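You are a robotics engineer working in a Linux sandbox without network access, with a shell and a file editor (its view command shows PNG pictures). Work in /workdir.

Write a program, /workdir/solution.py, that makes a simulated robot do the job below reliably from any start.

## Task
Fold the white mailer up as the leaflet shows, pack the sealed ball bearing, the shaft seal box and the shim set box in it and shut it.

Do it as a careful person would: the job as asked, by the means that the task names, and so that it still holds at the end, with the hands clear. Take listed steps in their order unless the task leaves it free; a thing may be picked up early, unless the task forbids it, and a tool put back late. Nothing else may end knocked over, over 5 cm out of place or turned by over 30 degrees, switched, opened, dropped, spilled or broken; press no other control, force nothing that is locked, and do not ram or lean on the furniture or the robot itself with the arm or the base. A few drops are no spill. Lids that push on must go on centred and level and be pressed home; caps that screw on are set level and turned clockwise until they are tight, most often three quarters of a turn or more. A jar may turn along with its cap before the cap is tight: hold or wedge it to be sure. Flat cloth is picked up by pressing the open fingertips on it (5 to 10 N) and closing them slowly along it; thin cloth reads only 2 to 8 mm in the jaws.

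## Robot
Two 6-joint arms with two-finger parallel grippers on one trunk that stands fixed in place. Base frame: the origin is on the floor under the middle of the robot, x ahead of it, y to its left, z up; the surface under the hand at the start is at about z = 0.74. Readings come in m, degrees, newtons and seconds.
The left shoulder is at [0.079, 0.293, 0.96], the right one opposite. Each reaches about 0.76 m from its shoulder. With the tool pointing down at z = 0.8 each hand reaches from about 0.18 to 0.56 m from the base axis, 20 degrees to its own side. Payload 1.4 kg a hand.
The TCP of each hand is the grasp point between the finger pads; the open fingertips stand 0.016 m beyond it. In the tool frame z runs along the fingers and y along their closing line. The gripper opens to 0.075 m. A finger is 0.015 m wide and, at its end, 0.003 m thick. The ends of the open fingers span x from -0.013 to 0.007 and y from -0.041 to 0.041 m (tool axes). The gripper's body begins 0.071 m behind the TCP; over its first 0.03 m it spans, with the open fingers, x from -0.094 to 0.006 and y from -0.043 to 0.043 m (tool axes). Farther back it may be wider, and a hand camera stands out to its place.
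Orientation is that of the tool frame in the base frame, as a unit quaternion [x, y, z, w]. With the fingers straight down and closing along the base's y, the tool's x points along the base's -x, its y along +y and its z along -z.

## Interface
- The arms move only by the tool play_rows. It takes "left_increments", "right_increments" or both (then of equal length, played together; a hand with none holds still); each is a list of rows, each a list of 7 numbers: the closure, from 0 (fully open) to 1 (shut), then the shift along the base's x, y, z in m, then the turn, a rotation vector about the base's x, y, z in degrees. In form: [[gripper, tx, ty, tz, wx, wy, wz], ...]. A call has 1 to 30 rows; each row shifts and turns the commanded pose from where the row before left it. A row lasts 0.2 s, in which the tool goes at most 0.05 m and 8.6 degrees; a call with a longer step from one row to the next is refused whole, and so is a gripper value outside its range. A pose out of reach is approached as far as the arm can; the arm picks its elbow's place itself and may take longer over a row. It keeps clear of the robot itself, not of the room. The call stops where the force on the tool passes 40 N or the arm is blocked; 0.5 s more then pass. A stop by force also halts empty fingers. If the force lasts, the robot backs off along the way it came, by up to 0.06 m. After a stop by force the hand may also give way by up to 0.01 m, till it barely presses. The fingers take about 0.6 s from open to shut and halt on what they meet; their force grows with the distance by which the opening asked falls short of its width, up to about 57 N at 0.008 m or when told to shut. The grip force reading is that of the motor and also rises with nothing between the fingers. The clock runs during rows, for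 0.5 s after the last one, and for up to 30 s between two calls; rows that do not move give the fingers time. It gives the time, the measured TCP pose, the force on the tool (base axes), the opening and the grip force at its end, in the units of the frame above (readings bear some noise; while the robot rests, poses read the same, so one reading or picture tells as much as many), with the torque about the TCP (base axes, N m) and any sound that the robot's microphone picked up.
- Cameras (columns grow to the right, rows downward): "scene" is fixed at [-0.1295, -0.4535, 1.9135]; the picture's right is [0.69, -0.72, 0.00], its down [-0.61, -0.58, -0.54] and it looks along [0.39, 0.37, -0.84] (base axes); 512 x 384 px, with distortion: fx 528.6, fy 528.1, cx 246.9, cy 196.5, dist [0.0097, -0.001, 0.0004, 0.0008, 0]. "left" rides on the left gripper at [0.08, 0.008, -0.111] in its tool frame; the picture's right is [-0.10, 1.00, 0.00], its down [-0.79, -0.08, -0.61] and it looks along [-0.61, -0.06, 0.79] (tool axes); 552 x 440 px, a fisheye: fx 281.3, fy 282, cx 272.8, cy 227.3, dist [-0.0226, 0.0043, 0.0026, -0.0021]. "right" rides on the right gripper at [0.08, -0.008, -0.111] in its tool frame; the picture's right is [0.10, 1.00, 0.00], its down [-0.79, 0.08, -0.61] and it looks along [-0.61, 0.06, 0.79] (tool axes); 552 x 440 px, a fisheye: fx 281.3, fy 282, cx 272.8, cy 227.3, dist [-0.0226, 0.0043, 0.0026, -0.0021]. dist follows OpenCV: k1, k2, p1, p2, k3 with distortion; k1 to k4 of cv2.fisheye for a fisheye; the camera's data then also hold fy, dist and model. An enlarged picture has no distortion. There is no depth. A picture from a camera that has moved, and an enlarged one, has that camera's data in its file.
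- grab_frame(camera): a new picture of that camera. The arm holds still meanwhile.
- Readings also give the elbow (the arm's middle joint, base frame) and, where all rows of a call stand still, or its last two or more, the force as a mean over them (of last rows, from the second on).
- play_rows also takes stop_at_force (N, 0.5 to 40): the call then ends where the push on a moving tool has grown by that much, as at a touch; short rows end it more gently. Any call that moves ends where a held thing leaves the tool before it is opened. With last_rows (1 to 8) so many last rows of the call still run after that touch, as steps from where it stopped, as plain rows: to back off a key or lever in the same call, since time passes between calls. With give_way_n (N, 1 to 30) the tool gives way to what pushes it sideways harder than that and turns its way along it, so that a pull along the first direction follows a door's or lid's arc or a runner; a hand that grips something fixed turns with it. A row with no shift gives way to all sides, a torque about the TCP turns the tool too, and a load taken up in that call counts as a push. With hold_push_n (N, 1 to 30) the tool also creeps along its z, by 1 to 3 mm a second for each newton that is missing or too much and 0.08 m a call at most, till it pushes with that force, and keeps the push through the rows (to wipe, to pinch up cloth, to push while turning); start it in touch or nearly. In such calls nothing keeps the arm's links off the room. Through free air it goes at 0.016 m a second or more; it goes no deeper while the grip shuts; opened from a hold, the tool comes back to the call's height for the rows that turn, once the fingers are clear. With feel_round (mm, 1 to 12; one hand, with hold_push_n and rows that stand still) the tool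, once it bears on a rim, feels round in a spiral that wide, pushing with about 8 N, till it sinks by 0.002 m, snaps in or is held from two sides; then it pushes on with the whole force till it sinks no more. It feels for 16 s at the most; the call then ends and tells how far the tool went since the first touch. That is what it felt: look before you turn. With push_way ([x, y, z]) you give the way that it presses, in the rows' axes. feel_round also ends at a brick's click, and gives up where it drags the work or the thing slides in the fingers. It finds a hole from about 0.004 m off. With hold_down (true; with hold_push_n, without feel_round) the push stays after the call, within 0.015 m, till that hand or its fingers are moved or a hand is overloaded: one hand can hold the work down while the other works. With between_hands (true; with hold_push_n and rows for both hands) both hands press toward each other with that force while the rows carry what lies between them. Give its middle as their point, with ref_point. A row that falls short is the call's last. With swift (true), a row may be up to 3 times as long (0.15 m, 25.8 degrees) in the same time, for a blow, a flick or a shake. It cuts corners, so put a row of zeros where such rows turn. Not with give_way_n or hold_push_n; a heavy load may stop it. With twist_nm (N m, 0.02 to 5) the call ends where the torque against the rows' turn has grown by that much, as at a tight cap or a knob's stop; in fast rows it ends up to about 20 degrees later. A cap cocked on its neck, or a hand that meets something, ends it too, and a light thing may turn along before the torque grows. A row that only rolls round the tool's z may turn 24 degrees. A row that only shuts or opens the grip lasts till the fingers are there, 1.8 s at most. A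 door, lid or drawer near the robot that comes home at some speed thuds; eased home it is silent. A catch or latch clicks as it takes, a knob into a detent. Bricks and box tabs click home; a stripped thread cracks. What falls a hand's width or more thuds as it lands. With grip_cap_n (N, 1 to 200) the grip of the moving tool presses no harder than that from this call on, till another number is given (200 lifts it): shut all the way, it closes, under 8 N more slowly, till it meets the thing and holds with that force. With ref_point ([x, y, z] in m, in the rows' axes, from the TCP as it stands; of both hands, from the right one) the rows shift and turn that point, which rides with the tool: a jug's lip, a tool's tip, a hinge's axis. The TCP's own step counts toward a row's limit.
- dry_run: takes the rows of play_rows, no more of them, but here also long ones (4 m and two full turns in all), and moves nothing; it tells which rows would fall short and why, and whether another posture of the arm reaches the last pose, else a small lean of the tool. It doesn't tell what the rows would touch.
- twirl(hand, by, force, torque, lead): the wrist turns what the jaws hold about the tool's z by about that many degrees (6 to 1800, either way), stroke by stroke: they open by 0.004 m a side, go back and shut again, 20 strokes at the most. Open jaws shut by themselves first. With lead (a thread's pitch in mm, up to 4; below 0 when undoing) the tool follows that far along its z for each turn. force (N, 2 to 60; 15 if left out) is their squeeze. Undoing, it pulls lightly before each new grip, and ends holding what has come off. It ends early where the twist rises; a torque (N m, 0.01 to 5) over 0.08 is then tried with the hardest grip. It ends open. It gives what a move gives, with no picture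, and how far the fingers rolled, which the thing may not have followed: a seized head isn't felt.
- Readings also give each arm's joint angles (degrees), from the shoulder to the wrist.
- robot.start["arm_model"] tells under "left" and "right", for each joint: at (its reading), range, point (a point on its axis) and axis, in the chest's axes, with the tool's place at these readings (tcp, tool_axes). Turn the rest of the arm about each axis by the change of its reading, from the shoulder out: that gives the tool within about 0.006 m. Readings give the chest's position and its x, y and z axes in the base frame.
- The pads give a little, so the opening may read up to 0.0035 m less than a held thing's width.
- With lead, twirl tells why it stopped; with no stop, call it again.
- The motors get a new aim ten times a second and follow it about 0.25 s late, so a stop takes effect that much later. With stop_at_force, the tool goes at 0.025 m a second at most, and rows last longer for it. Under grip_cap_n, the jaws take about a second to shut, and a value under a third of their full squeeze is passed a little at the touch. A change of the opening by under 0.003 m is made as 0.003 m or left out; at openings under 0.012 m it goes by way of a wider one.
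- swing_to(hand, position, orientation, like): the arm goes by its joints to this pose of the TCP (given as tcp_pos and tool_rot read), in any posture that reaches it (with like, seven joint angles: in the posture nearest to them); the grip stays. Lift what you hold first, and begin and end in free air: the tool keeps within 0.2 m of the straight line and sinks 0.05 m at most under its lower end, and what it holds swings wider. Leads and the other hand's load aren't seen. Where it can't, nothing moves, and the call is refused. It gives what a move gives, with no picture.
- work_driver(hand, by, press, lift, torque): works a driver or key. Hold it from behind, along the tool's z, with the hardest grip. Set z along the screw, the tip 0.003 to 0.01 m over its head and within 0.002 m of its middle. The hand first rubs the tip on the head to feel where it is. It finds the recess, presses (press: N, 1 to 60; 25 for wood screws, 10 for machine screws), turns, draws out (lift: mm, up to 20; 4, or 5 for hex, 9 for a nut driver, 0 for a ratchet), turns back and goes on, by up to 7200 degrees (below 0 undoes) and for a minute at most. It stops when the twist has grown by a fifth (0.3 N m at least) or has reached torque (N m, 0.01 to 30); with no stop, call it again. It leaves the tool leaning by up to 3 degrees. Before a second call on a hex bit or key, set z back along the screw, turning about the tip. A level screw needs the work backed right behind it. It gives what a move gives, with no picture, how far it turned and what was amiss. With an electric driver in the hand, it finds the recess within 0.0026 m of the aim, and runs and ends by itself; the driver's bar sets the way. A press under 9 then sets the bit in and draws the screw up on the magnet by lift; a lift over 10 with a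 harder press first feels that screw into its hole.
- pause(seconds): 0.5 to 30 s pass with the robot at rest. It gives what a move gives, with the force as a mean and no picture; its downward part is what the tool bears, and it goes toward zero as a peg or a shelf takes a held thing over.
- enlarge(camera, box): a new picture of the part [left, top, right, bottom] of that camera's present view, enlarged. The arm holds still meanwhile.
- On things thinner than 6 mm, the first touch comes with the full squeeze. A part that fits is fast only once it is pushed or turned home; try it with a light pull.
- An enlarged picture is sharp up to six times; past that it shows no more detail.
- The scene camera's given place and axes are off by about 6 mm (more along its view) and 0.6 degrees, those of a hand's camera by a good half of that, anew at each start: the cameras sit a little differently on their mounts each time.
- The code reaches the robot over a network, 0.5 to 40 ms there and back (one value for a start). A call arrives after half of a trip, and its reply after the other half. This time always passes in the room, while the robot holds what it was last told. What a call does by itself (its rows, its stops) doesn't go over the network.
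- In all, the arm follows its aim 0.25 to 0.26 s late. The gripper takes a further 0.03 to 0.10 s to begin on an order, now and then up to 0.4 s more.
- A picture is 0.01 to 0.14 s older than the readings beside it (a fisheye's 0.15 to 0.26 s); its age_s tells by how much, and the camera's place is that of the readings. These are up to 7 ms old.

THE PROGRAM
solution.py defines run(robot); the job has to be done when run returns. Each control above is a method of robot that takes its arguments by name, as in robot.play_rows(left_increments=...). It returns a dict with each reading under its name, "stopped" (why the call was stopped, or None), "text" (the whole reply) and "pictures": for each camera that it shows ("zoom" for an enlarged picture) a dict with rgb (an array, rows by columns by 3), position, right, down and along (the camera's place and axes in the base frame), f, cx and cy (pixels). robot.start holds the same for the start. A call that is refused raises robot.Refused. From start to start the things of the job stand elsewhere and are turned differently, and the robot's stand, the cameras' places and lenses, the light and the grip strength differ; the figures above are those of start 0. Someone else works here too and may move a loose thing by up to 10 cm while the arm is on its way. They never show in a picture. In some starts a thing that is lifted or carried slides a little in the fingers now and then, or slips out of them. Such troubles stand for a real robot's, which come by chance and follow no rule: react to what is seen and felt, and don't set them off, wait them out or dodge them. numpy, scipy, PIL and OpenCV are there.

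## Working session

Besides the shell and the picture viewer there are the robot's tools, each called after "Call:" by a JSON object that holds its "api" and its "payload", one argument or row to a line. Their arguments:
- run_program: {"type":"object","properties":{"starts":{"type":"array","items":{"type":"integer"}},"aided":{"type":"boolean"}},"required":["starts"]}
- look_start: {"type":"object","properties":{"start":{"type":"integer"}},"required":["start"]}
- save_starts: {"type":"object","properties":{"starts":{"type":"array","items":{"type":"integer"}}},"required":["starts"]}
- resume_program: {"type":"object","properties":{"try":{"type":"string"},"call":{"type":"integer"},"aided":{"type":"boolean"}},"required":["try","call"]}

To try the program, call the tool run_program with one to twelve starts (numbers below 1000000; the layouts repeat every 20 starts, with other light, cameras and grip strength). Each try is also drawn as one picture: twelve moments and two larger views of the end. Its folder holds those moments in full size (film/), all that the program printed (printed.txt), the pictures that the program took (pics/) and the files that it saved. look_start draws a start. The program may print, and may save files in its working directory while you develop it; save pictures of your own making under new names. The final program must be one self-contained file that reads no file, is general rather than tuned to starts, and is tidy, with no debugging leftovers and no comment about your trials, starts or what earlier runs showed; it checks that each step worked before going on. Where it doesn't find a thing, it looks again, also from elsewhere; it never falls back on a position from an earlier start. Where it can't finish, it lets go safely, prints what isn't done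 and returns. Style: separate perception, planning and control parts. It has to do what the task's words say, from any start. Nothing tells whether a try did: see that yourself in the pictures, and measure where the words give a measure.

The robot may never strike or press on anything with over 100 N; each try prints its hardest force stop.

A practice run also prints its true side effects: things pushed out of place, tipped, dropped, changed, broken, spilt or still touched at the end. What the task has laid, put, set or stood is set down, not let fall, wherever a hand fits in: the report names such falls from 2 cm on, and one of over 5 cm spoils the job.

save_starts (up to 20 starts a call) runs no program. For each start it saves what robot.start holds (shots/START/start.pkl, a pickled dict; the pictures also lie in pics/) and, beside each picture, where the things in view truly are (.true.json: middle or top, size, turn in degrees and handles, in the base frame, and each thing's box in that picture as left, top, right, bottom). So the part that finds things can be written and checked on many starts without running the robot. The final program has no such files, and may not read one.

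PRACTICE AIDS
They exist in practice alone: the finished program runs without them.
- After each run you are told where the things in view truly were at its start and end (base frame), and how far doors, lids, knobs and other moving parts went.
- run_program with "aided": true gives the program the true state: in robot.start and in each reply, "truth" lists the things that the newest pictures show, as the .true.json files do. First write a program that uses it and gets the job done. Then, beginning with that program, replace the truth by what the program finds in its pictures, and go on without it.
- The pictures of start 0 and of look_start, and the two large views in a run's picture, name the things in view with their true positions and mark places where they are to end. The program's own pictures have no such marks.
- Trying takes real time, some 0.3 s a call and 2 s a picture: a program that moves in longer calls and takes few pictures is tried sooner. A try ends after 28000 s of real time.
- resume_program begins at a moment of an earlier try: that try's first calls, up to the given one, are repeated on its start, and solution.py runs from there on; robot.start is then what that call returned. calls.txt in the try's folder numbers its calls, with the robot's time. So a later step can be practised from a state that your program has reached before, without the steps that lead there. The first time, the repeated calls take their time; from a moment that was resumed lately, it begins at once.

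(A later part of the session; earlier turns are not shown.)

```bash
cd /workdir && cat src/c_plan.py
```

```text
# ======================================================================================
# Planning
# ======================================================================================

OPEN = 75.0
DOWN = np.diag([-1.0, 1.0, -1.0])
MIRROR = np.diag([1.0, -1.0, 1.0, 1.0])
RIM = 65.7
U, V, Z = np.eye(3)

# One leg of a path: the pose, jaw opening (mm) and load (N, N m) to end with (None: as they are),
# the longest step (mm), the least number of rows, and whether to go by the joints.
Way = namedtuple("Way", "pose gap load step rows free", defaults=(None, None, None, 25, 1, False))
NO_LOAD = np.zeros(6)


def tool(yaw=0, out=0, lean=0):
    """The right hand pointing down, turned by yaw, with its wrist out to its side and leaning toward the robot."""
    return rot_y(-lean) @ rot_x(out) @ rot_z(yaw) @ DOWN


def spot(panel, angles, u, v, z=CARD / 2):
    """Where a point of the flat blank is at these fold angles (mm)."""
    return apply(panel_pose(panel, angles), np.array([u, v, z]) * MM) / MM


def crease_moment(length, angle):
    """What it takes to bend a crease of that length (mm) by an angle from its rest, in N m."""
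    return 1.2 * length * MM * np.clip(angle / 7, -1, 1)


def ramp(x, *pairs):
    return np.interp(x, *zip(*pairs))


def behind(rot, gap, inward):
    """The lower corner of the face of the open finger that pushes along inward."""
    return 7, -np.sign(rot[:, 1] @ inward) * gap / 2, 16


def foremost(rot, way):
    """The part of the shut fingertips that leads along a way."""
    x, y, _ = np.clip(12 * (way @ rot), -1, 1)
    return 1 + 6 * x, CARD * y, 16


class Station:
    """Paths on the mailer. They are written for the right hand and mirrored for the left."""

    def __init__(self, frame, hand):
        self.frame = frame
        self.flip = MIRROR if hand == "left" else np.eye(4)

    def pose(self, rot, place, point=TIP, carrier=np.eye(4)):
        """The pose that has a point of the tool at a place, perhaps on a panel that carries it."""
        local = pose(rot, (np.array(place, float) - rot @ np.array(point, float)) * MM)
        return self.frame @ self.flip @ carrier @ local @ self.flip

    def way(self, rot, place, point=TIP, carrier=np.eye(4), push=None, at=None, twist=(0, 0, 0), **options):
        """A leg to that pose. The tool pushes (N) at its point, or at another place, and twists (N m)."""
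        goal = self.pose(rot, place, point, carrier)
        if push is not None:
            frame = self.frame @ self.flip
            force = frame[:3, :3] @ np.array(push, float)
            where = apply(carrier, np.array(place) * MM) if at is None else np.array(at) * MM
            torque = frame[:3, :3] @ np.array(twist, float) * np.linalg.det(self.flip)
            options["load"] = np.r_[force, np.cross(apply(frame, where) - goal[:3, 3], force) + torque]
        return Way(goal, **options)

    # ---- Holding the card down

    def hold(self, u, v, rot, force, brace=0 * Z, z=CARD):
        """The way above a place, and the ways to press on it, braced against what the other hand will do."""
        place, point = np.array([u, v, z]), foremost(rot, -Z)
        return (self.way(rot, place + 12 * Z, point, gap=0),
                [self.way(rot, place, point, step=5), self.way(rot, place, point, push=-force * Z, rows=3),
                 self.way(rot, place, point, push=brace - force * Z, rows=2)])

    # ---- Prying a flat panel up by the friction of a fingertip on its edge, then swinging it from behind

    def pry(self, rot, gap, edge, inward, crease, top, squeeze):
        """The way beside the edge, the ways to bear on it, the ways up along edge(angle), and the ways off."""
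        point, flat = behind(rot, gap, inward), edge(0) * [1, 1, 0]
        bear = [self.way(rot, flat - 5 * inward - 5 * Z, point, step=4),
                self.way(rot, flat + 12 * inward - 4 * Z, point, rows=4),
                self.way(rot, flat + 14 * inward - Z, point, rows=4),
                self.way(rot, flat - 3 * Z, point, rows=4, push=squeeze * inward),
                self.way(rot, flat + Z, point, rows=4, push=squeeze * inward)]
        rise = []
        for angle in spaced(0, top, top / 10):
            across = unit(edge(angle + 1) - edge(angle))
            lift = crease_moment(crease, angle) * np.radians(1) / (np.linalg.norm(edge(angle + 1) - edge(angle)) * MM)
            rise.append(self.way(rot, edge(angle), point, push=lift * across + squeeze * (across[2] * inward - across @ inward * Z)))
        off = [self.way(rot, edge(0.55 * top), point, push=2 * inward, rows=3),
               self.way(rot, edge(0.55 * top) - 14 * inward, point, load=NO_LOAD, rows=2)]
        return self.way(rot, flat - 5 * inward + 8 * Z, point, gap=gap), bear, rise, off

    def swing(self, rot, gap, hinge, inward, width, angle, effort=0, **options):
        """A finger behind a panel: the edge lies on the finger's face, from upright on its tip lies on the panel."""
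        along, across = sind(angle) * Z - cosd(angle) * inward, cosd(angle) * Z + sind(angle) * inward
        place = np.array([*hinge, CARD / 2]) + width * along - CARD / 2 * across
        place += ramp(angle, (75, 10), (95, 0)) * unit(0.17 * inward - Z) - ramp(angle, (75, 0), (95, 13)) * along
        push = effort / (width * MM) * across + ramp(angle, (40, 2), (75, 0)) * inward
        return self.way(rot, place, behind(rot, gap, inward), gap=gap, **({"push": push} if effort else {}), **options)

    def wing_lift(self):
        rot, hinge, width = tool(0, 10, 20), (190, -86.8), 53.9

        def edge(angle):
            return spot("right lid wing", {"right lid wing": angle}, 190, -86.8 - width, 0)

        def way(angle, effort=0, more=0, **options):
            return self.swing(rot, 56, hinge, V, width + more, angle, effort * crease_moment(110, angle), **options)

        under = [way(13, more=9, step=6), way(17, step=6)]
        away = [way(75, load=NO_LOAD, rows=2), way(45, step=15), way(35, more=25)]
        return self.pry(rot, 56, edge, V, 110, 42, 6), under, [way(a, 1) for a in spaced(17, 105, 7.5)], away

    def front_start(self, v=-60, press=24):
        """One fingertip stands on the floor behind the crease, the other nips the edge, and the hand rolls over the first."""
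        def way(lean, span, z, press=0, effort=0, **options):
            rot, turn = tool(90, 8, lean), effort * crease_moment(190, 3 - lean)
            return self.way(rot, [-54, v, z], behind(rot, span, -U), twist=turn * V,
                            push=turn / 0.063 * (cosd(lean) * Z - sind(lean) * U) - press * Z, **options)

        stand = [way(4, OPEN, CARD, step=4), way(3, OPEN, CARD, press, rows=6)]
        nip = [way(3, 70, CARD, press, gap=0, rows=5), Way(rows=3)]
        roll = [way(lean, 69, CARD, press, 1) for lean in spaced(3, -43, 3.5)]
        off = [way(-22, 69, CARD, 15, rows=6), way(-22, OPEN, CARD, 6, gap=OPEN, rows=3), way(-22, OPEN, 20, load=NO_LOAD)]
        return way(4, OPEN, 12, gap=OPEN), stand, nip, roll, off

    def front_lift(self, start):
        hinge, width = (-61.5, -70), 62.7

        def way(angle, effort=0, more=0, **options):
            rot, gap = tool(90, ramp(angle, (15, 8), (100, 35)), 10), ramp(angle, (50, 56), (110, 36))
            return self.swing(rot, gap, hinge, U, width + more, angle, effort * crease_moment(190, angle), **options)

        first = max(15, start - 9)
        under = [way(first - 3, more=9, step=6), way(first, step=6)]
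        away = [way(a, (a - 75) / 80) for a in spaced(152, 80, 9)] + [way(70, load=NO_LOAD, rows=2), way(70, more=30)]
        return under, [way(a, 1) for a in spaced(first, 152, 6.6)], away

    # ---- The back wall, carried by the lid's wing with the lid folding back

    def on_wing(self, back, lid, wing, depth=17, effort=0, **options):
        wall, top = effort * crease_moment(190, back), effort * crease_moment(175, lid)
        carrier = panel_pose("right lid wing", {"back wall": back, "lid": lid, "right lid wing": wing})
        return self.way(rot_z(4) @ tool(0, 90), [170, -86.8 - depth, CARD / 2], carrier=carrier,
                        push=(cosd(back) * Z - sind(back) * U) * (wall - top) / 0.063, twist=-top * V,
                        at=[61.5 + 63 * cosd(back), -60, 63 * sind(back)], **options)

    def back_fold(self, angles):
        wall, lid, wing = (angles[name] for name in ("back wall", "lid", "right lid wing"))

        def way(angle):
            fade, bend = ramp(angle, (wall, 1), (wall + 45, 0)), ramp([angle, wall], (40, 0), (75, -32), (152, -108))
            return self.on_wing(angle, bend[0] + fade * (lid - bend[1]), 35 + fade * (wing - 35), effort=1, step=15)

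        reach = [self.on_wing(wall, lid, wing + 8, 85, gap=24), self.on_wing(wall, lid, wing + 3, 58), self.on_wing(wall, lid, wing, step=8)]
        back = [self.on_wing(152 - 66 * t, -108 + 52 * t, 35, effort=1 - t, step=15) for t in spaced(0, 1, 0.1)]
        away = [Way(load=NO_LOAD, rows=2), Way(gap=34, rows=3), self.on_wing(86, -56, 35, 85, step=15)]
        return reach, [way(angle) for angle in spaced(wall, 152, 5)], back + away

    # ---- An ear pinched and twisted, far enough to spring back to a right angle

    def on_ear(self, wall, wall_angle, angle, back=0, turn=0, tilt=0, effort=0, **options):
        sign, ear = -1 if wall == "front" else 1, f"right {wall} ear"
        rot = np.array([[0, 0, -sign], [-sign, 0, 0], [0, 1, 0]]) @ rot_y(0 if wall == "front" else -35)
        return self.way(rot_x(turn) @ rot_y(-tilt) @ rot, [sign * (61.5 + 42), -94.8 - 34, CARD / 2 - tilt / 8],
                        (1 + turn / 4, 0, 16 + back), panel_pose(ear, {wall + " wall": wall_angle, ear: angle}),
                        push=0 * Z, twist=-sign * effort * crease_moment(57, angle) * Z, **options)

    def ear_twist(self, wall, wall_angle, start):
        """A front ear is met turned, to spare the wrist's range; a back ear tilted, to pass the lid's wing."""
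        first, tilt, gap = (max(start, 18), 0, 56) if wall == "front" else (start, 20, 26)

        def way(angle, back=0, **options):
            return self.on_ear(wall, wall_angle + tilt * ramp(angle, (start, 0.4), (50, 0)), angle, back, **options)

        reach = [self.on_ear(wall, wall_angle, start, back, start - first, tilt, gap=gap, step=10) for back in (38, 0)]
        return (reach, way(first, gap=0, rows=6), [way(a, effort=1) for a in spaced(first, 152, 6.4)],
                [way(a, effort=(a - 86) / 66) for a in spaced(152, 86, 6.4)] + [Way(gap=24, rows=2), way(86, 45, step=15)])

    def steady(self, wall_angle, ear_angle):
        """A back ear pinched and drawn down: it stands the back wall upright against the weight of the lid."""
        reach = [self.on_ear("back", wall_angle, ear_angle, back, gap=26, step=10) for back in (38, 0)]
        draw = [self.on_ear("back", angle, ear_angle) for angle in spaced(wall_angle, 89, 3)]
        return reach, [Way(gap=0, rows=4), *draw, Way(rows=2)], [Way(gap=24, rows=3), self.on_ear("back", 87, ear_angle, 45, step=15)]

    # ---- A side wall rolled in: one finger turns the inner wall over, the other comes to back the outer wall

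    def side_roll(self):
        def bent(outer, turn):
            top = ramp(turn - outer, (0, 0), (100, 80), (160, 90))
            return {"right outer wall": outer, "right wall top": top, "right inner wall": turn - outer - top}

        def edge(turn):
            return spot("right inner wall", bent(0.35 * turn, turn), 0, -228.9, 0)

        def way(turn, **options):
            angles = bent(ramp(turn, (25, 6), (47, 14), (75, 33), (125, 82), (145, 90)), turn)
            depth = ramp(turn, (65, 40), (110, 43), (135, 44), (180, 44), (245, 55), (270, 52))
            tip = spot("right inner wall", angles, -8, -168 - depth, 0)
            if turn < 65:
                tip = spot("right inner wall", angles, -8, -228.9, 0) + 21 * (cosd(65) * V - sind(65) * Z)
            out = ramp(turn, (150, 45), (180, 40), (215, 15), (248, -5), (270, 0))
            span = (tip[1] + 99.6) / cosd(out) + 55 * sind(max(0, -out))
            gap = ramp(turn, (70, 0), (135, 74), (168, 74), (180, min(74, span)))
            across = np.array([0, sind(turn), cosd(turn)])
            push = ramp(turn, (25, 1), (115, 1.3), (135, 3)) * across if turn < 180 else -3 * Z
            return self.way(tool(0, out, 8), tip, (1, gap / 2, 16), gap=gap, push=push, **options)

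        low = tool(0, 45, 8)
        under = [self.way(low, [-8, -250, 24], gap=0), self.way(low, [-8, -236, 9], step=8), self.way(low, [-8, -219, 9], step=8)]
        return (self.pry(tool(0, 10, 8), 56, edge, V, 180, 75, 5), under, [way(t) for t in spaced(20, 167, 7)],
                [way(t) for t in spaced(167, 240, 7)], [way(t) for t in spaced(240, 270, 4)],
                [Way(gap=28, rows=2), self.way(tool(0, 0, 8), [-8, -95, 85])])

    def side_lock(self, squeeze):
        """The jaws hold the double wall shut and stroke it downward, so that its tabs drop into their slots."""
        def way(z, **options):
            return self.way(tool(0, 0, 8), [-8, -95, z], **options)

        return ([Way(gap=22, rows=2), way(24, step=6), Way(rows=2)], [Way(gap=0), Way(rows=7)],
                [way(21, push=-1.4 * squeeze * Z, rows=4), way(11, push=-1.4 * squeeze * Z, rows=5)])

    def side_press(self):
        """The way above the double wall, and the ways to press its top home."""
        def way(z, **options):
            return self.way(tool(90), [0, -93, z], **options)

        return way(78, gap=0), [way(67, step=4), way(66, push=-21 * Z, rows=5), Way(rows=2)]

    def on_front(self, z=42, **options):
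        """The jaws astride the front wall of the finished tray."""
        return self.way(tool(90, 20), [-61.5, -35, z], **options)

    # ---- The lid's wings and its tuck, each pinched and twisted

    def wing_twist(self, angles, start, first, last):
        """The tool meets the wing at the first angle that its wrist allows, and turns it on to the last."""
        first, rest = max(start, first), max(0.58 * last, first)

        def way(angle, depth=20, turn=0, effort=0, **options):
            carrier = panel_pose("right lid wing", {**angles, "right lid wing": angle})
            return self.way(rot_x(-turn) @ rot_z(-20) @ tool(0, 90), [192 - depth / 3, -86.8 - depth, CARD / 2 - turn / 5],
                            carrier=carrier, push=0 * Z, twist=-effort * crease_moment(110, 90) * carrier[:3, 0], **options)

        return ([way(start, depth, first - start, gap=36, step=12) for depth in (70, 20)], way(first, gap=0, rows=5),
                [way(a, effort=1) for a in spaced(first, last, 6.4)],
                [way(a, effort=(a - rest) / (last - rest)) for a in spaced(last, rest, 6.4)] + [Way(gap=26, rows=2), way(rest, 70, step=15)])

    def tuck_twist(self, angles):
        """An open finger draws the lid up by the tuck's edge, till the tuck stands between the jaws."""
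        wall, start = angles["back wall"], angles["back wall"] + angles["lid"]

        def at(slope, angle, reach):
            return spot("tuck", {"back wall": wall, "lid": slope - wall, "tuck": angle}, 244 + reach, -20)

        def draw(slope, beyond=-3, **options):
            rot, down = tool(90, 35, 4), sind(4) * U - cosd(4) * Z
            place = at(slope, angles["tuck"], 56.6) + beyond * U + ramp(slope, (27, 17), (42, 24), (75, 38)) * down
            return self.way(rot, place, behind(rot, OPEN, -U), gap=OPEN, **options)

        def twist(slope, angle, bend=0, lift=0, reach=18, **options):
            across, turn = cosd(slope) * Z - sind(slope) * U, bend * crease_moment(165, 90)
            return self.way(tool(90, 35, slope + angle - 90), at(slope, angle, reach), at=at(slope, angle, 0), twist=-turn * V,
                            push=(lift * crease_moment(175, 90) - turn) / 0.119 * across, **options)

        slopes = spaced(start, max(78, start + 5), 4)
        return (draw(start, 12), [draw(a, push=1.3 * (cosd(a) * Z - sind(a) * U) - 1.5 * U) for a in slopes],
                twist(74, 24, gap=0, rows=8),
                [twist(ramp(a, (24, 74), (116, 54)), a, 1) for a in spaced(24, 116, 7)] + [Way(rows=7)]
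                + [twist(54 + 52 * t, 116 - 54 * t, 1 - t, t) for t in spaced(0, 1, 0.1)] + [Way(rows=10)],
                [twist(a, 62) for a in spaced(106, 82, 6)] + [Way(gap=40, rows=3), twist(82, 62, reach=80)])

    # ---- The lid shut by the open jaws: the far finger draws it over, the near one bends the tuck in

    def on_lid(self, slope, reach, lean, gap=OPEN, off=0 * Z, push=0 * Z, **options):
        """The far fingertip on the lid, that far (mm) from the tuck's crease, and near the hand that holds the box."""
        rot, place = tool(90, 30, lean), spot("lid", {"back wall": 90, "lid": slope - 90}, 244 - reach, 40, 0)
        return self.way(rot, place + off, behind(rot, gap, -U), gap=gap, push=push, **options)

    def astride(self, slope, angle, reach, off=0, **options):
        """The near fingertip on the tuck as well."""
        angles = {"back wall": 90, "lid": slope - 90, "tuck": angle}
        span = spot("lid", angles, 244 - reach, 0, 0) - spot("tuck", angles, 244 + ramp(angle, (90, 38), (130, 34)), 0, -off)
        return self.on_lid(slope, reach, np.degrees(np.arctan2(span[2], span[0])), np.linalg.norm(span), **options)

    def lid_tuck(self, start, rest):
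        """The way behind the lid, the ways that bend the tuck, those that put it in behind the front wall, and the last push."""
        over, low = max(start, 115), max(start, 136)

        def draw(slope, beyond=0):
            return self.on_lid(slope, ramp(slope, (85, 0), (100, 14)), ramp(slope, (75, 0), (115, -18), (145, 10)),
                               off=beyond * U - ramp(slope, (85, 17), (100, 0)) * Z, push=ramp(slope, (start, 0), (over + 1, -1.2)) * U)

        def bend(angle):
            return self.astride(over, angle, ramp(angle, (rest, 14), (128, 40)),
                                push=ramp(angle, (rest, -1), (90, 1), (128, 1.5)) * U - ramp(angle, (rest, 0), (128, 6)) * Z)

        def lower(slope):
            return self.astride(slope, 128, 40, push=ramp(slope, (115, 1.5), (128, -0.5), (136, 0)) * U - ramp(slope, (130, 6), (140, 4)) * Z)

        return (draw(start, 14),
                [*map(draw, spaced(start, over, 4)), self.astride(over, rest, 14, 9, push=-U, rows=4),
                 *map(bend, [*spaced(rest, 128, 6), 128, 128]), *map(lower, spaced(over, low, 3.5))],
                [*map(lower, spaced(low, 163, 3.4)),
                 *(self.on_lid(slope, 40, lean, gap, push=-4.5 * Z) for slope, gap, lean in ((164, 38, 26), (165, 44, 15), (167, 52, 7), (169, OPEN, 2))),
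                 *(self.on_lid(slope, 40, -2, push=-5 * Z) for slope in spaced(169, 180, 2.8))],
                [self.on_lid(180, 40, -2, push=-14 * Z, rows=4)])

    # ---- The parts

    def set_down(self, part, grasp, lean):
        """The ways past the lid and over the box's wall, those down to its floor and along it, and the way out."""
        rot = tool(0, 0, lean) if part.across else tool(90, lean)
        taken = self.flip @ inverse(self.frame) @ grasp @ self.flip
        lowered, slid = part.places

        def way(v, z, u=2, rot=rot, **options):
            return self.way(rot, [u, v, z + GRIP_HEIGHT], **options)

        return ([way(-215, CARRY, -10, taken[:3, :3]), way(-205, CARRY, -10), way(-155, RIM + 16), way(lowered, RIM + 16), Way(rows=2)],
                [way(lowered, 14, step=14), way(lowered, 7, step=3), way(slid, 7, step=3), way(slid, CARD + 1, step=2), Way(rows=2)],
                way(slid, RIM + 20, step=14))


GRIP_HEIGHT = 6
CARRY = 28


def raised(p, height):
    return pose(place=height * MM * Z) @ p


def grasps(part, place):
    """The poses in which the jaws can take a part, each with its lean."""
    for turn in np.arange(0, 360, part.symmetry):
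        for lean in (10, 18, 26):
            rot = rot_z(heading(place) + turn) @ tool(0, 0, lean)
            yield pose(rot, place[:3, 3] + GRIP_HEIGHT * MM * Z - rot @ np.array(TIP) * MM), lean


def aside(lean, place):
    """The ways that carry a part to a place on the table and set it down there, and the way up from it."""
    rot = tool(0, 0, lean)
    down = pose(rot, place + GRIP_HEIGHT * MM * Z - rot @ np.array(TIP) * MM)
    return [Way(raised(down, CARRY)), Way(rows=2)], [Way(raised(down, 8), step=8), Way(raised(down, 1), step=2), Way(rows=2)], Way(raised(down, 55))


def patch(frame, *bounds):
    """The plots of the ground that lie in a rectangle of a frame: u from and to, v from and to."""
    uv = (GROUND - frame[:2, 3] / MM) @ frame[:2, :2]
    return ((uv > bounds[::2]) & (uv < bounds[1::2])).all(-1)


def under_blank(frame, margin=0):
    plots = (OUTLINE.label((GROUND - frame[:2, 3] / MM) @ frame[:2, :2]) < 255).astype(np.uint8)
    return cv2.dilate(plots, np.ones((1 + 2 * round(margin / PLOT),) * 2)) > 0


def under_part(part, place, margin):
    length, width = np.array(part.size[:2]) / 2 + margin
    return patch(place, -length, length, -width, width)


def first_place(table):
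    """Where the blank lies while its back wall is folded: in front of the robot, and short of what stands behind it."""
    ahead = GROUND[:, 0, 0]
    blocked = (table[:, abs(GROUND[0, :, 1]) < 110].mean(1) < 0.6) & (ahead > 560)
    return pose(place=[np.clip(ahead[blocked].min(initial=1000) - 312, 285, 325) * MM, 0, TABLE])


# Where it lies while the tray is folded, and where the tray stands while its lid is.
SECOND_PLACE = pose(place=[0.374, 0, TABLE])
LAST_PLACE = pose(rot_z(-2.5), [0.355, -0.004, TABLE])


def between(start, goal):
    """The frames through which the mailer slides."""
    distance, angle = apart(start, goal)
    return [blend(start, goal, t) for t in (0, *spaced(0, 1, 1 / max(3, distance / 0.012, angle / 3)))]


def swept(start, place):
    """The plots that the blank passes on its way to a place."""
    return np.any([under_blank(blend(start, place, t)) for t in np.linspace(0, 1, 16)], 0)


def wing_work(place):
    """The plots that the right hand needs at the lid's wing."""
    return patch(place, 160, 270, -215, 0)


def tray_work(place):
    """The plots that the blank and the hands need while the tray is folded, and that lie under its lid."""
    return under_blank(place) | patch(place, -30, 60, -275, 275) | patch(place, -125, 300, -178, 178)


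def free_place(part, lean, near, shoulder, needed, table, others):
    """Where a part is best set aside, lying lengthwise: within reach, clear of the work, of the table's edges and of others."""
    def share(plots, length, width):
        return cv2.blur(plots.astype(np.float32), (round(width / PLOT) | 1, round(length / PLOT) | 1))

    length, width = np.array(part.size[:2]) + 24
    far = np.maximum(0, np.linalg.norm(GROUND - shoulder[:2] / MM, axis=-1) - 505) + np.maximum(0, 287 + 2 * lean - GROUND[..., 0])
    cost = (3000 * share(needed | ~table, length, width) + 6000 * share(others, length, 105) + 300 * share(~table, 150, 150)
            + 5 * far + 0.15 * np.linalg.norm(GROUND - near[:2] / MM, axis=-1))
    return np.r_[GROUND.reshape(-1, 2)[cost.argmin()] * MM, TABLE]


def crowding(grasp, others):
    """How much of the room for the open fingers is taken."""
    return sum((patch(pose(rot_z(heading(grasp)), grasp[:3, 3]), -22, 14, side - 14, side + 14) & others).sum() for side in (-42, 42))


def slide(hand, frames, u, v, rot, force):
    """The ways of a fingertip that presses on the blank and takes it through these frames."""
    ways = [Station(frame, hand).hold(u, v, rot, force)[1][1]._replace(rows=1) for frame in frames]
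    for before, way in zip(ways, ways[1:]):
        way.load[:3] += 0.55 * force * unit(way.pose[:3, 3] - before.pose[:3, 3] + 1e-6 * Z)
    return ways[1:] + [ways[-1]._replace(rows=3)]


# Where the right hand stands over the mailer to look at it.
VANTAGE = tool(20, 0, 0), (-25, -135, 170)
LID_VANTAGE = tool(75, 15, 15), (70, -170, 200)
SHUT_VANTAGE = tool(85, 32, 5), (-15, -150, 190)

# Where the right hand stands (turn, place in mm) to see the blank and learn its arm's errors.
SURVEY = [(tool(0, 0, 6), (310, -125, 980)), (tool(10, 10, 25), (480, -130, 880)), (tool(0, 50, 0), (420, -150, 860)),
          (tool(-45, 5, 0), (370, -130, 850)), (tool(25, 10, 8), (370, -220, 830)), (tool(90, 35, 10), (370, -110, 850)),
          (tool(90, 5, -5), (290, -160, 830)), (tool(30, 0, -10), (340, -130, 880))]

# Where it stands to search the table.
SEARCH = [(tool(0, 5, 15), (430, -250, 930)), (tool(10, 10, 30), (520, -190, 940)), (tool(0, 5, 0), (310, -270, 930)),
          (tool(0, 0, 10), (400, -120, 960)), (tool(-20, 20, 20), (480, -330, 900))]
```

```bash
cd /workdir && cat src/a_geometry.py src/e_eyes.py
```

```text
"""Folds the white mailer, packs the three parts in it and shuts it.

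The file has four parts: geometry, perception, planning and control.
Poses are 4 x 4 matrices in metres. Places on the mailer are in millimetres in its own frame:
the origin is under the middle of its floor, u runs toward the lid, v to the left and z up.
"""
import copy
import re
from collections import namedtuple
from functools import partial

import cv2
import numpy as np
from scipy.optimize import least_squares
from scipy.spatial.transform import Rotation

# ======================================================================================
# Geometry
# ======================================================================================

HANDS = ("left", "right")
OTHER = {"left": "right", "right": "left"}
SIGN = {"left": 1, "right": -1}
MM = 1e-3
TABLE = 0.74
TIP = (1, 0, 16)


def unit(v):
    v = np.asarray(v, float)
    return v / np.linalg.norm(v)


def exp_rot(vector):
    return cv2.Rodrigues(np.asarray(vector, float).reshape(3))[0]


def log_rot(rot):
    return Rotation.from_matrix(rot).as_rotvec()


def rot_x(degrees):
    return exp_rot([np.radians(degrees), 0, 0])


def rot_y(degrees):
    return exp_rot([0, np.radians(degrees), 0])


def rot_z(degrees):
    return exp_rot([0, 0, np.radians(degrees)])


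def sind(degrees):
    return np.sin(np.radians(degrees))


def cosd(degrees):
    return np.cos(np.radians(degrees))


def pose(rot=np.eye(3), place=(0, 0, 0)):
    out = np.eye(4)
    out[:3, :3], out[:3, 3] = rot, place
    return out


def inverse(p):
    return pose(p[:3, :3].T, -p[:3, :3].T @ p[:3, 3])


def apply(p, points):
    return np.asarray(points, float) @ p[:3, :3].T + p[:3, 3]


def blend(a, b, t):
    rot = exp_rot(t * log_rot(b[:3, :3] @ a[:3, :3].T)) @ a[:3, :3]
    return pose(rot, a[:3, 3] * (1 - t) + b[:3, 3] * t)


def apart(a, b):
    """The distance (m) and the angle (degrees) between two poses."""
    return np.linalg.norm(b[:3, 3] - a[:3, 3]), np.degrees(np.linalg.norm(log_rot(b[:3, :3] @ a[:3, :3].T)))


def nearest_rotation(matrix):
    u, _, vt = np.linalg.svd(matrix)
    return u @ vt


def heading(p):
    return np.degrees(np.arctan2(p[1, 0], p[0, 0]))


def spaced(start, end, step):
    """Evenly spaced values after start, up to and with end."""
    return np.linspace(start, end, max(1, int(np.ceil(abs(end - start) / step))) + 1)[1:]


# ---- The arms

JOINTS = [0, 1, 3, 4, 5, 6]
STIFFNESS = np.array([75, 75, 75, 10, 10, 10.0])
FRICTION = np.radians([0.42, 0.6, 0.75, 0.95, 1.05, 0.75])
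GEAR_FRICTION = np.radians([0.06, 0.1, 0.06, 0.2, 0.2, 0.2])
DROOP = np.radians([0, 0.026, 0.025, 0, 0, 0])
FLEX = np.radians([0.03, 0.03, 0.08, 1.0, 1.0, 0.8])
STRAIGHT_ELBOW = np.radians(25)


class Chain:
    """The kinematics of one arm."""

    def __init__(self, model, chest):
        self.home = np.radians(np.array(model["at"])[JOINTS])
        self.limits = np.radians(np.array(model["range"])[JOINTS])
        self.limits[2, 0] = max(self.limits[2, 0], STRAIGHT_ELBOW)
        self.points = np.array(model["point"])[JOINTS] + chest
        self.axes = np.array([unit(model["axis"][j]) for j in JOINTS])
        self.tool = pose(nearest_rotation(np.array(model["tool_axes"]).T), np.array(model["tcp"]) + chest)

    def links(self, q):
        """The tool's pose, and a point on each joint's axis with that axis."""
        rot, shift = np.eye(3), np.zeros(3)
        points, axes = np.empty((6, 3)), np.empty((6, 3))
        for j in range(6):
            points[j], axes[j] = rot @ self.points[j] + shift, rot @ self.axes[j]
            rot = rot @ exp_rot(self.axes[j] * (q[j] - self.home[j]))
            shift = points[j] - rot @ self.points[j]
        return pose(rot, shift) @ self.tool, points, axes

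    def forward(self, q):
        return self.links(q)[0]

    def jacobian(self, q):
        tool, points, axes = self.links(q)
        return tool, np.vstack([np.cross(axes, tool[:3, 3] - points).T, axes.T])

    def solve(self, goal, q):
        """The joint angles near q that come closest to the goal, and how far they miss it."""
        weight = np.array([1, 1, 1, 0.2, 0.2, 0.2])
        low, high = self.limits[:, 0] + 0.04, self.limits[:, 1] - 0.04
        for _ in range(40):
            tool, jac = self.jacobian(q)
            miss = np.r_[goal[:3, 3] - tool[:3, 3], log_rot(goal[:3, :3] @ tool[:3, :3].T)] * weight
            if np.linalg.norm(miss) < 3e-5:
                break
            jac = jac * weight[:, None]
            step = np.linalg.solve(jac.T @ jac + 1e-5 * np.eye(6), jac.T @ miss)
            held = ((q <= low) & (step < 0)) | ((q >= high) & (step > 0))
            if held.any():
                jac = jac * ~held
                step = np.linalg.solve(jac.T @ jac + 1e-5 * np.eye(6), jac.T @ miss)
            q = np.clip(q + step * min(1, 0.4 / max(1e-9, abs(step).max())), low, high)
        return q, np.linalg.norm(miss)

    def torques(self, q, load):
        """The torques on the joints from the arm's weight, and those with which the tool exerts a load."""
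        tool, points, axes = self.links(q)
        centres = np.array([points[0], (points[1] + points[2]) / 2, (points[2] + points[3]) / 2,
                            points[3], points[4], apply(tool, [-0.04, 0, -0.1])])
        masses = np.array([0, 1.5, 1.0, 0.45, 0.4, 0.7])
        outer = np.cumsum(masses[::-1])[::-1]
        lever = np.cumsum((centres * masses[:, None])[::-1], 0)[::-1] - outer[:, None] * points
        weight = 9.81 * (lever[:, 0] * axes[:, 1] - lever[:, 1] * axes[:, 0])
        return weight, np.cross(axes, tool[:3, 3] - points) @ load[:3] + axes @ load[3:]

    def sag(self, q, load=np.zeros(6)):
        """How far each joint bends beyond its reading."""
        weight, work = self.torques(q, load)
        return FLEX * (weight - work)


class Errors:
    """How an arm truly differs from its readings: at its joints, its foot, its tool and its camera (degrees, mm)."""

    DOUBT = np.array([0.7, 0.7, 0.7, 2.5, 2.5, 2.5] + [10, 10, 5, 0.3, 1] + [1, 1, 2] + [2.5] * 3 + [0.35] * 3)

    def __init__(self, chain, x=0 * DOUBT):
        self.chain = chain
        self.joints = np.radians(x[:6])
        self.foot = pose(exp_rot(np.radians([*x[9:11], 0])), chain.points[0] + x[6:9] * MM) @ pose(place=-chain.points[0])
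        self.tool = pose(place=x[11:14] * MM)
        self.camera = pose(exp_rot(np.radians(x[17:])), x[14:17] * MM)

    def true_pose(self, q, sag):
        return self.foot @ self.chain.forward(q + self.joints + sag) @ self.tool

    def joints_for(self, goal, near, sag):
        q, miss = self.chain.solve(inverse(self.foot) @ goal @ inverse(self.tool), near + self.joints + sag)
        return q - self.joints - sag, miss


def read_pose(reply, hand):
    return pose(Rotation.from_quat(reply[hand + "_tool_rot"]).as_matrix(), reply[hand + "_tcp_pos"])


def read_joints(reply, hand):
    return np.radians(np.array(reply[hand + "_joint angles"])[JOINTS])


# ---- The mailer: its panels as they lie in the flat blank (mm)

CARD = 2.6
Panel = namedtuple("Panel", "parent hinge axis outline")


def mirrored(outline):
    return [(u, -v) for u, v in outline][::-1]


def make_panels():
    ear = [(64.6, 94.8), (122, 94.8), (120.1, 127.5), (106, 152.3), (69, 152.3), (64.6, 148.2)]
    wing = [(127.2, 86.8), (237.4, 86.8), (218.3, 140.7), (176.6, 140.7), (161.8, 132), (150.8, 124.2),
            (139.6, 114.2), (132.6, 105.2), (128.4, 96.2)]
    front = [(-61.5, 95), (-124.2, 95), (-124.2, 11.5), (-119, 10.2), (-115, 6.4), (-113.3, 0.5)]
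    tuck = [(300.6, 60.6), (298.8, 69.2), (293.8, 76.6), (286.6, 81.2), (278.4, 82.7), (244, 82.7)]
    panels = {
        "floor": Panel(None, None, None, [(-61.5, -98.3), (61.5, -98.3), (61.5, 98.3), (-61.5, 98.3)]),
        "front wall": Panel("floor", (-61.5, 0), (0, 1), front + mirrored(front)),
        "back wall": Panel("floor", (61.5, 0), (0, -1), [(61.5, -95), (124.8, -95), (124.8, 95), (61.5, 95)]),
        "lid": Panel("back wall", (124.8, 0), (0, -1), [(124.8, -87.3), (244, -87.3), (244, 87.3), (124.8, 87.3)]),
        "tuck": Panel("lid", (244, 0), (0, -1), tuck + mirrored(tuck)),
    }
    for side, sign in SIGN.items():
        for name, parent, hinge, outline in (
                ("front ear", "front wall", 94.8, [(-u, v) for u, v in ear][::-1]),
                ("back ear", "back wall", 94.8, ear),
                ("outer wall", "floor", 98.3,
                 [(-61.5, 98.3), (61.5, 98.3), (62.8, 104.5), (62.8, 161.4), (-62.8, 161.4), (-62.8, 104.5)]),
                ("wall top", side + " outer wall", 161.4, [(-58.6, 161.4), (58.6, 161.4), (58.5, 168), (-58.5, 168)]),
                ("inner wall", side + " wall top", 168, [(-58.5, 168), (58.5, 168), (55.8, 228.9), (-55.8, 228.9)]),
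                ("lid wing", "lid", 86.8, wing)):
            panels[side + " " + name] = Panel(parent, (0, sign * hinge), (sign, 0),
                                              outline if sign > 0 else mirrored(outline))
    return panels


PANELS = make_panels()


def hinge_pose(name, angle):
    panel = PANELS[name]
    if panel.parent is None:
        return np.eye(4)
    rot = exp_rot(np.radians(angle) * np.array([*panel.axis, 0.0]))
    hinge = np.array([*panel.hinge, CARD / 2]) * MM
    return pose(rot, hinge - rot @ hinge)


def panel_pose(name, angles):
    """Takes points of the flat blank to where a panel carries them at these fold angles."""
    if name is None:
        return np.eye(4)
    return panel_pose(PANELS[name].parent, angles) @ hinge_pose(name, angles.get(name, 0))


# ---- The parts

# A part: its hand, size (mm), the angle after which it looks the same, the squeeze (N) that it takes,
# whether the jaws stand across the box to pack it, and the v at which it is lowered and let go.
Part = namedtuple("Part", "name colour hand size symmetry squeeze across places")
PARTS = [Part("shim set box", "yellow", "right", (70, 40, 17), 180, 10, True, (-40, -40)),
         Part("shaft seal box", "purple", "right", (50, 50, 18), 90, 10, False, (14, -14)),
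         Part("sealed ball bearing", "blue", "left", (55, 55, 20), 15, 25, False, (-49, -53))]


class Eyes:
    """What is known of the mailer, the parts and the table, kept up to date with the hand cameras."""

    def __init__(self, arms):
        self.arms = arms
        self.white = {}
        self.frame = None
        self.angles = {name: 0.0 for name in PANELS if name != "floor"}
        self.parts = {}
        self.packed = set()
        self.table = None
        self.views = []

    def shoot(self, hand):
        picture = self.arms.robot.grab_frame(camera=hand)["pictures"][hand]
        arm, q = self.arms.arm[hand], read_joints(self.arms.reply, hand)
        self.white.setdefault(hand, white_of(picture))
        return Shot(hand, q, arm.chain.sag(q), View(picture, inverse(arm.chain.forward(q)) @ camera_pose(picture), self.white[hand]))

    def view(self, shot):
        """A picture, placed where the camera truly was."""
        errors = self.arms.arm[shot.hand].errors
        return shot.lens.placed(errors.true_pose(shot.q, shot.sag) @ shot.lens.place @ errors.camera)

    def sight_blank(self, shot):
        """Where a camera sees the flat blank, in its own frame, or None."""
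        view = self.view(shot)
        best = max((fit([view], frame, {}, {}, (0.01, 0.01), (20, 4), (30, 20, 14, 9, 5, 3, 2))
                    for frame in (find_blank(view), self.frame) if frame is not None), key=lambda found: found.matched)
        if best.matched < 90 or best.spread[3:6].max() > 2.5:
            return None
        blank = inverse(best.views[0].place) @ best.frame
        if self.frame is None:
            self.frame = view.place @ blank
        return blank

    def learn(self, sightings):
        """Corrects both arms by pictures with the blank in them, maps the table, and tells whether the pictures agree."""
        seen = [(shot, blank) for shot, blank in sightings if blank is not None]
        if any(sum(shot.hand == hand for shot, _ in seen) < 5 for hand in HANDS):
            return False
        errors, self.frame, scatter = calibrate({hand: arm.chain for hand, arm in self.arms.arm.items()}, seen, self.frame)
        if scatter > 2:
            return False
        for hand in HANDS:
            self.arms.arm[hand].errors = errors[hand]
        views = [self.view(shot) for shot, _ in sightings]
        self.table = bare_table(views) | under_blank(self.frame, 8)
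        for part in PARTS:
            if self.sight(part, views):
                self.table |= under_part(part, self.parts[part], 12)
        return True

    def look(self, expect):
        """Updates the mailer and the parts from new pictures, and tells whether they showed the mailer.

        expect holds the angles that the last step should have left."""
        views = [self.view(self.shoot(hand)) for hand in HANDS]
        found = read_mailer(views, self.frame, self.angles, expect)
        frame = self.frame
        for _ in range(3):
            if merit(found) < 0.25:
                frame = find_mailer(views, frame, {**self.angles, **expect})
                found = max(found, read_mailer(views, frame, self.angles, expect), key=merit)
        self.last = found
        if merit(found) < 0.2 or found.matched < 120 or found.spread[:2].max() > 2.5:
            return False
        self.frame, self.angles, self.views = found.frame, found.angles, found.views
        for part in PARTS:
            if part not in self.packed:
                self.sight(part, views)
        return True

    def sight(self, part, views):
        """Notes where a part lies if a picture shows all of it, and tells whether one does."""
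        place, score = max((find_part(view, part) for view in views), key=lambda found: found[1])
        if score > 0.72:
            self.parts[part] = place
        return score > 0.72

    def others(self, part):
        """The plots of the table on which the other parts lie."""
        plots = np.zeros(GROUND.shape[:2], bool)
        for other, place in self.parts.items():
            if other != part:
                plots |= under_part(other, place, 0)
        return plots

    def in_box(self, part):
        """Whether the last look showed the colour of a part inside the mailer."""
        u, v = np.meshgrid(np.arange(-56, 57, 2), np.arange(-86, 87, 2))
        points = apply(self.frame, np.stack([u, v, np.full(u.shape, CARD + part.size[2])], -1) * MM)
        return sum(read_at(view.tinted(part.colour), view.project(points)).sum() for view in self.views) > 25
```

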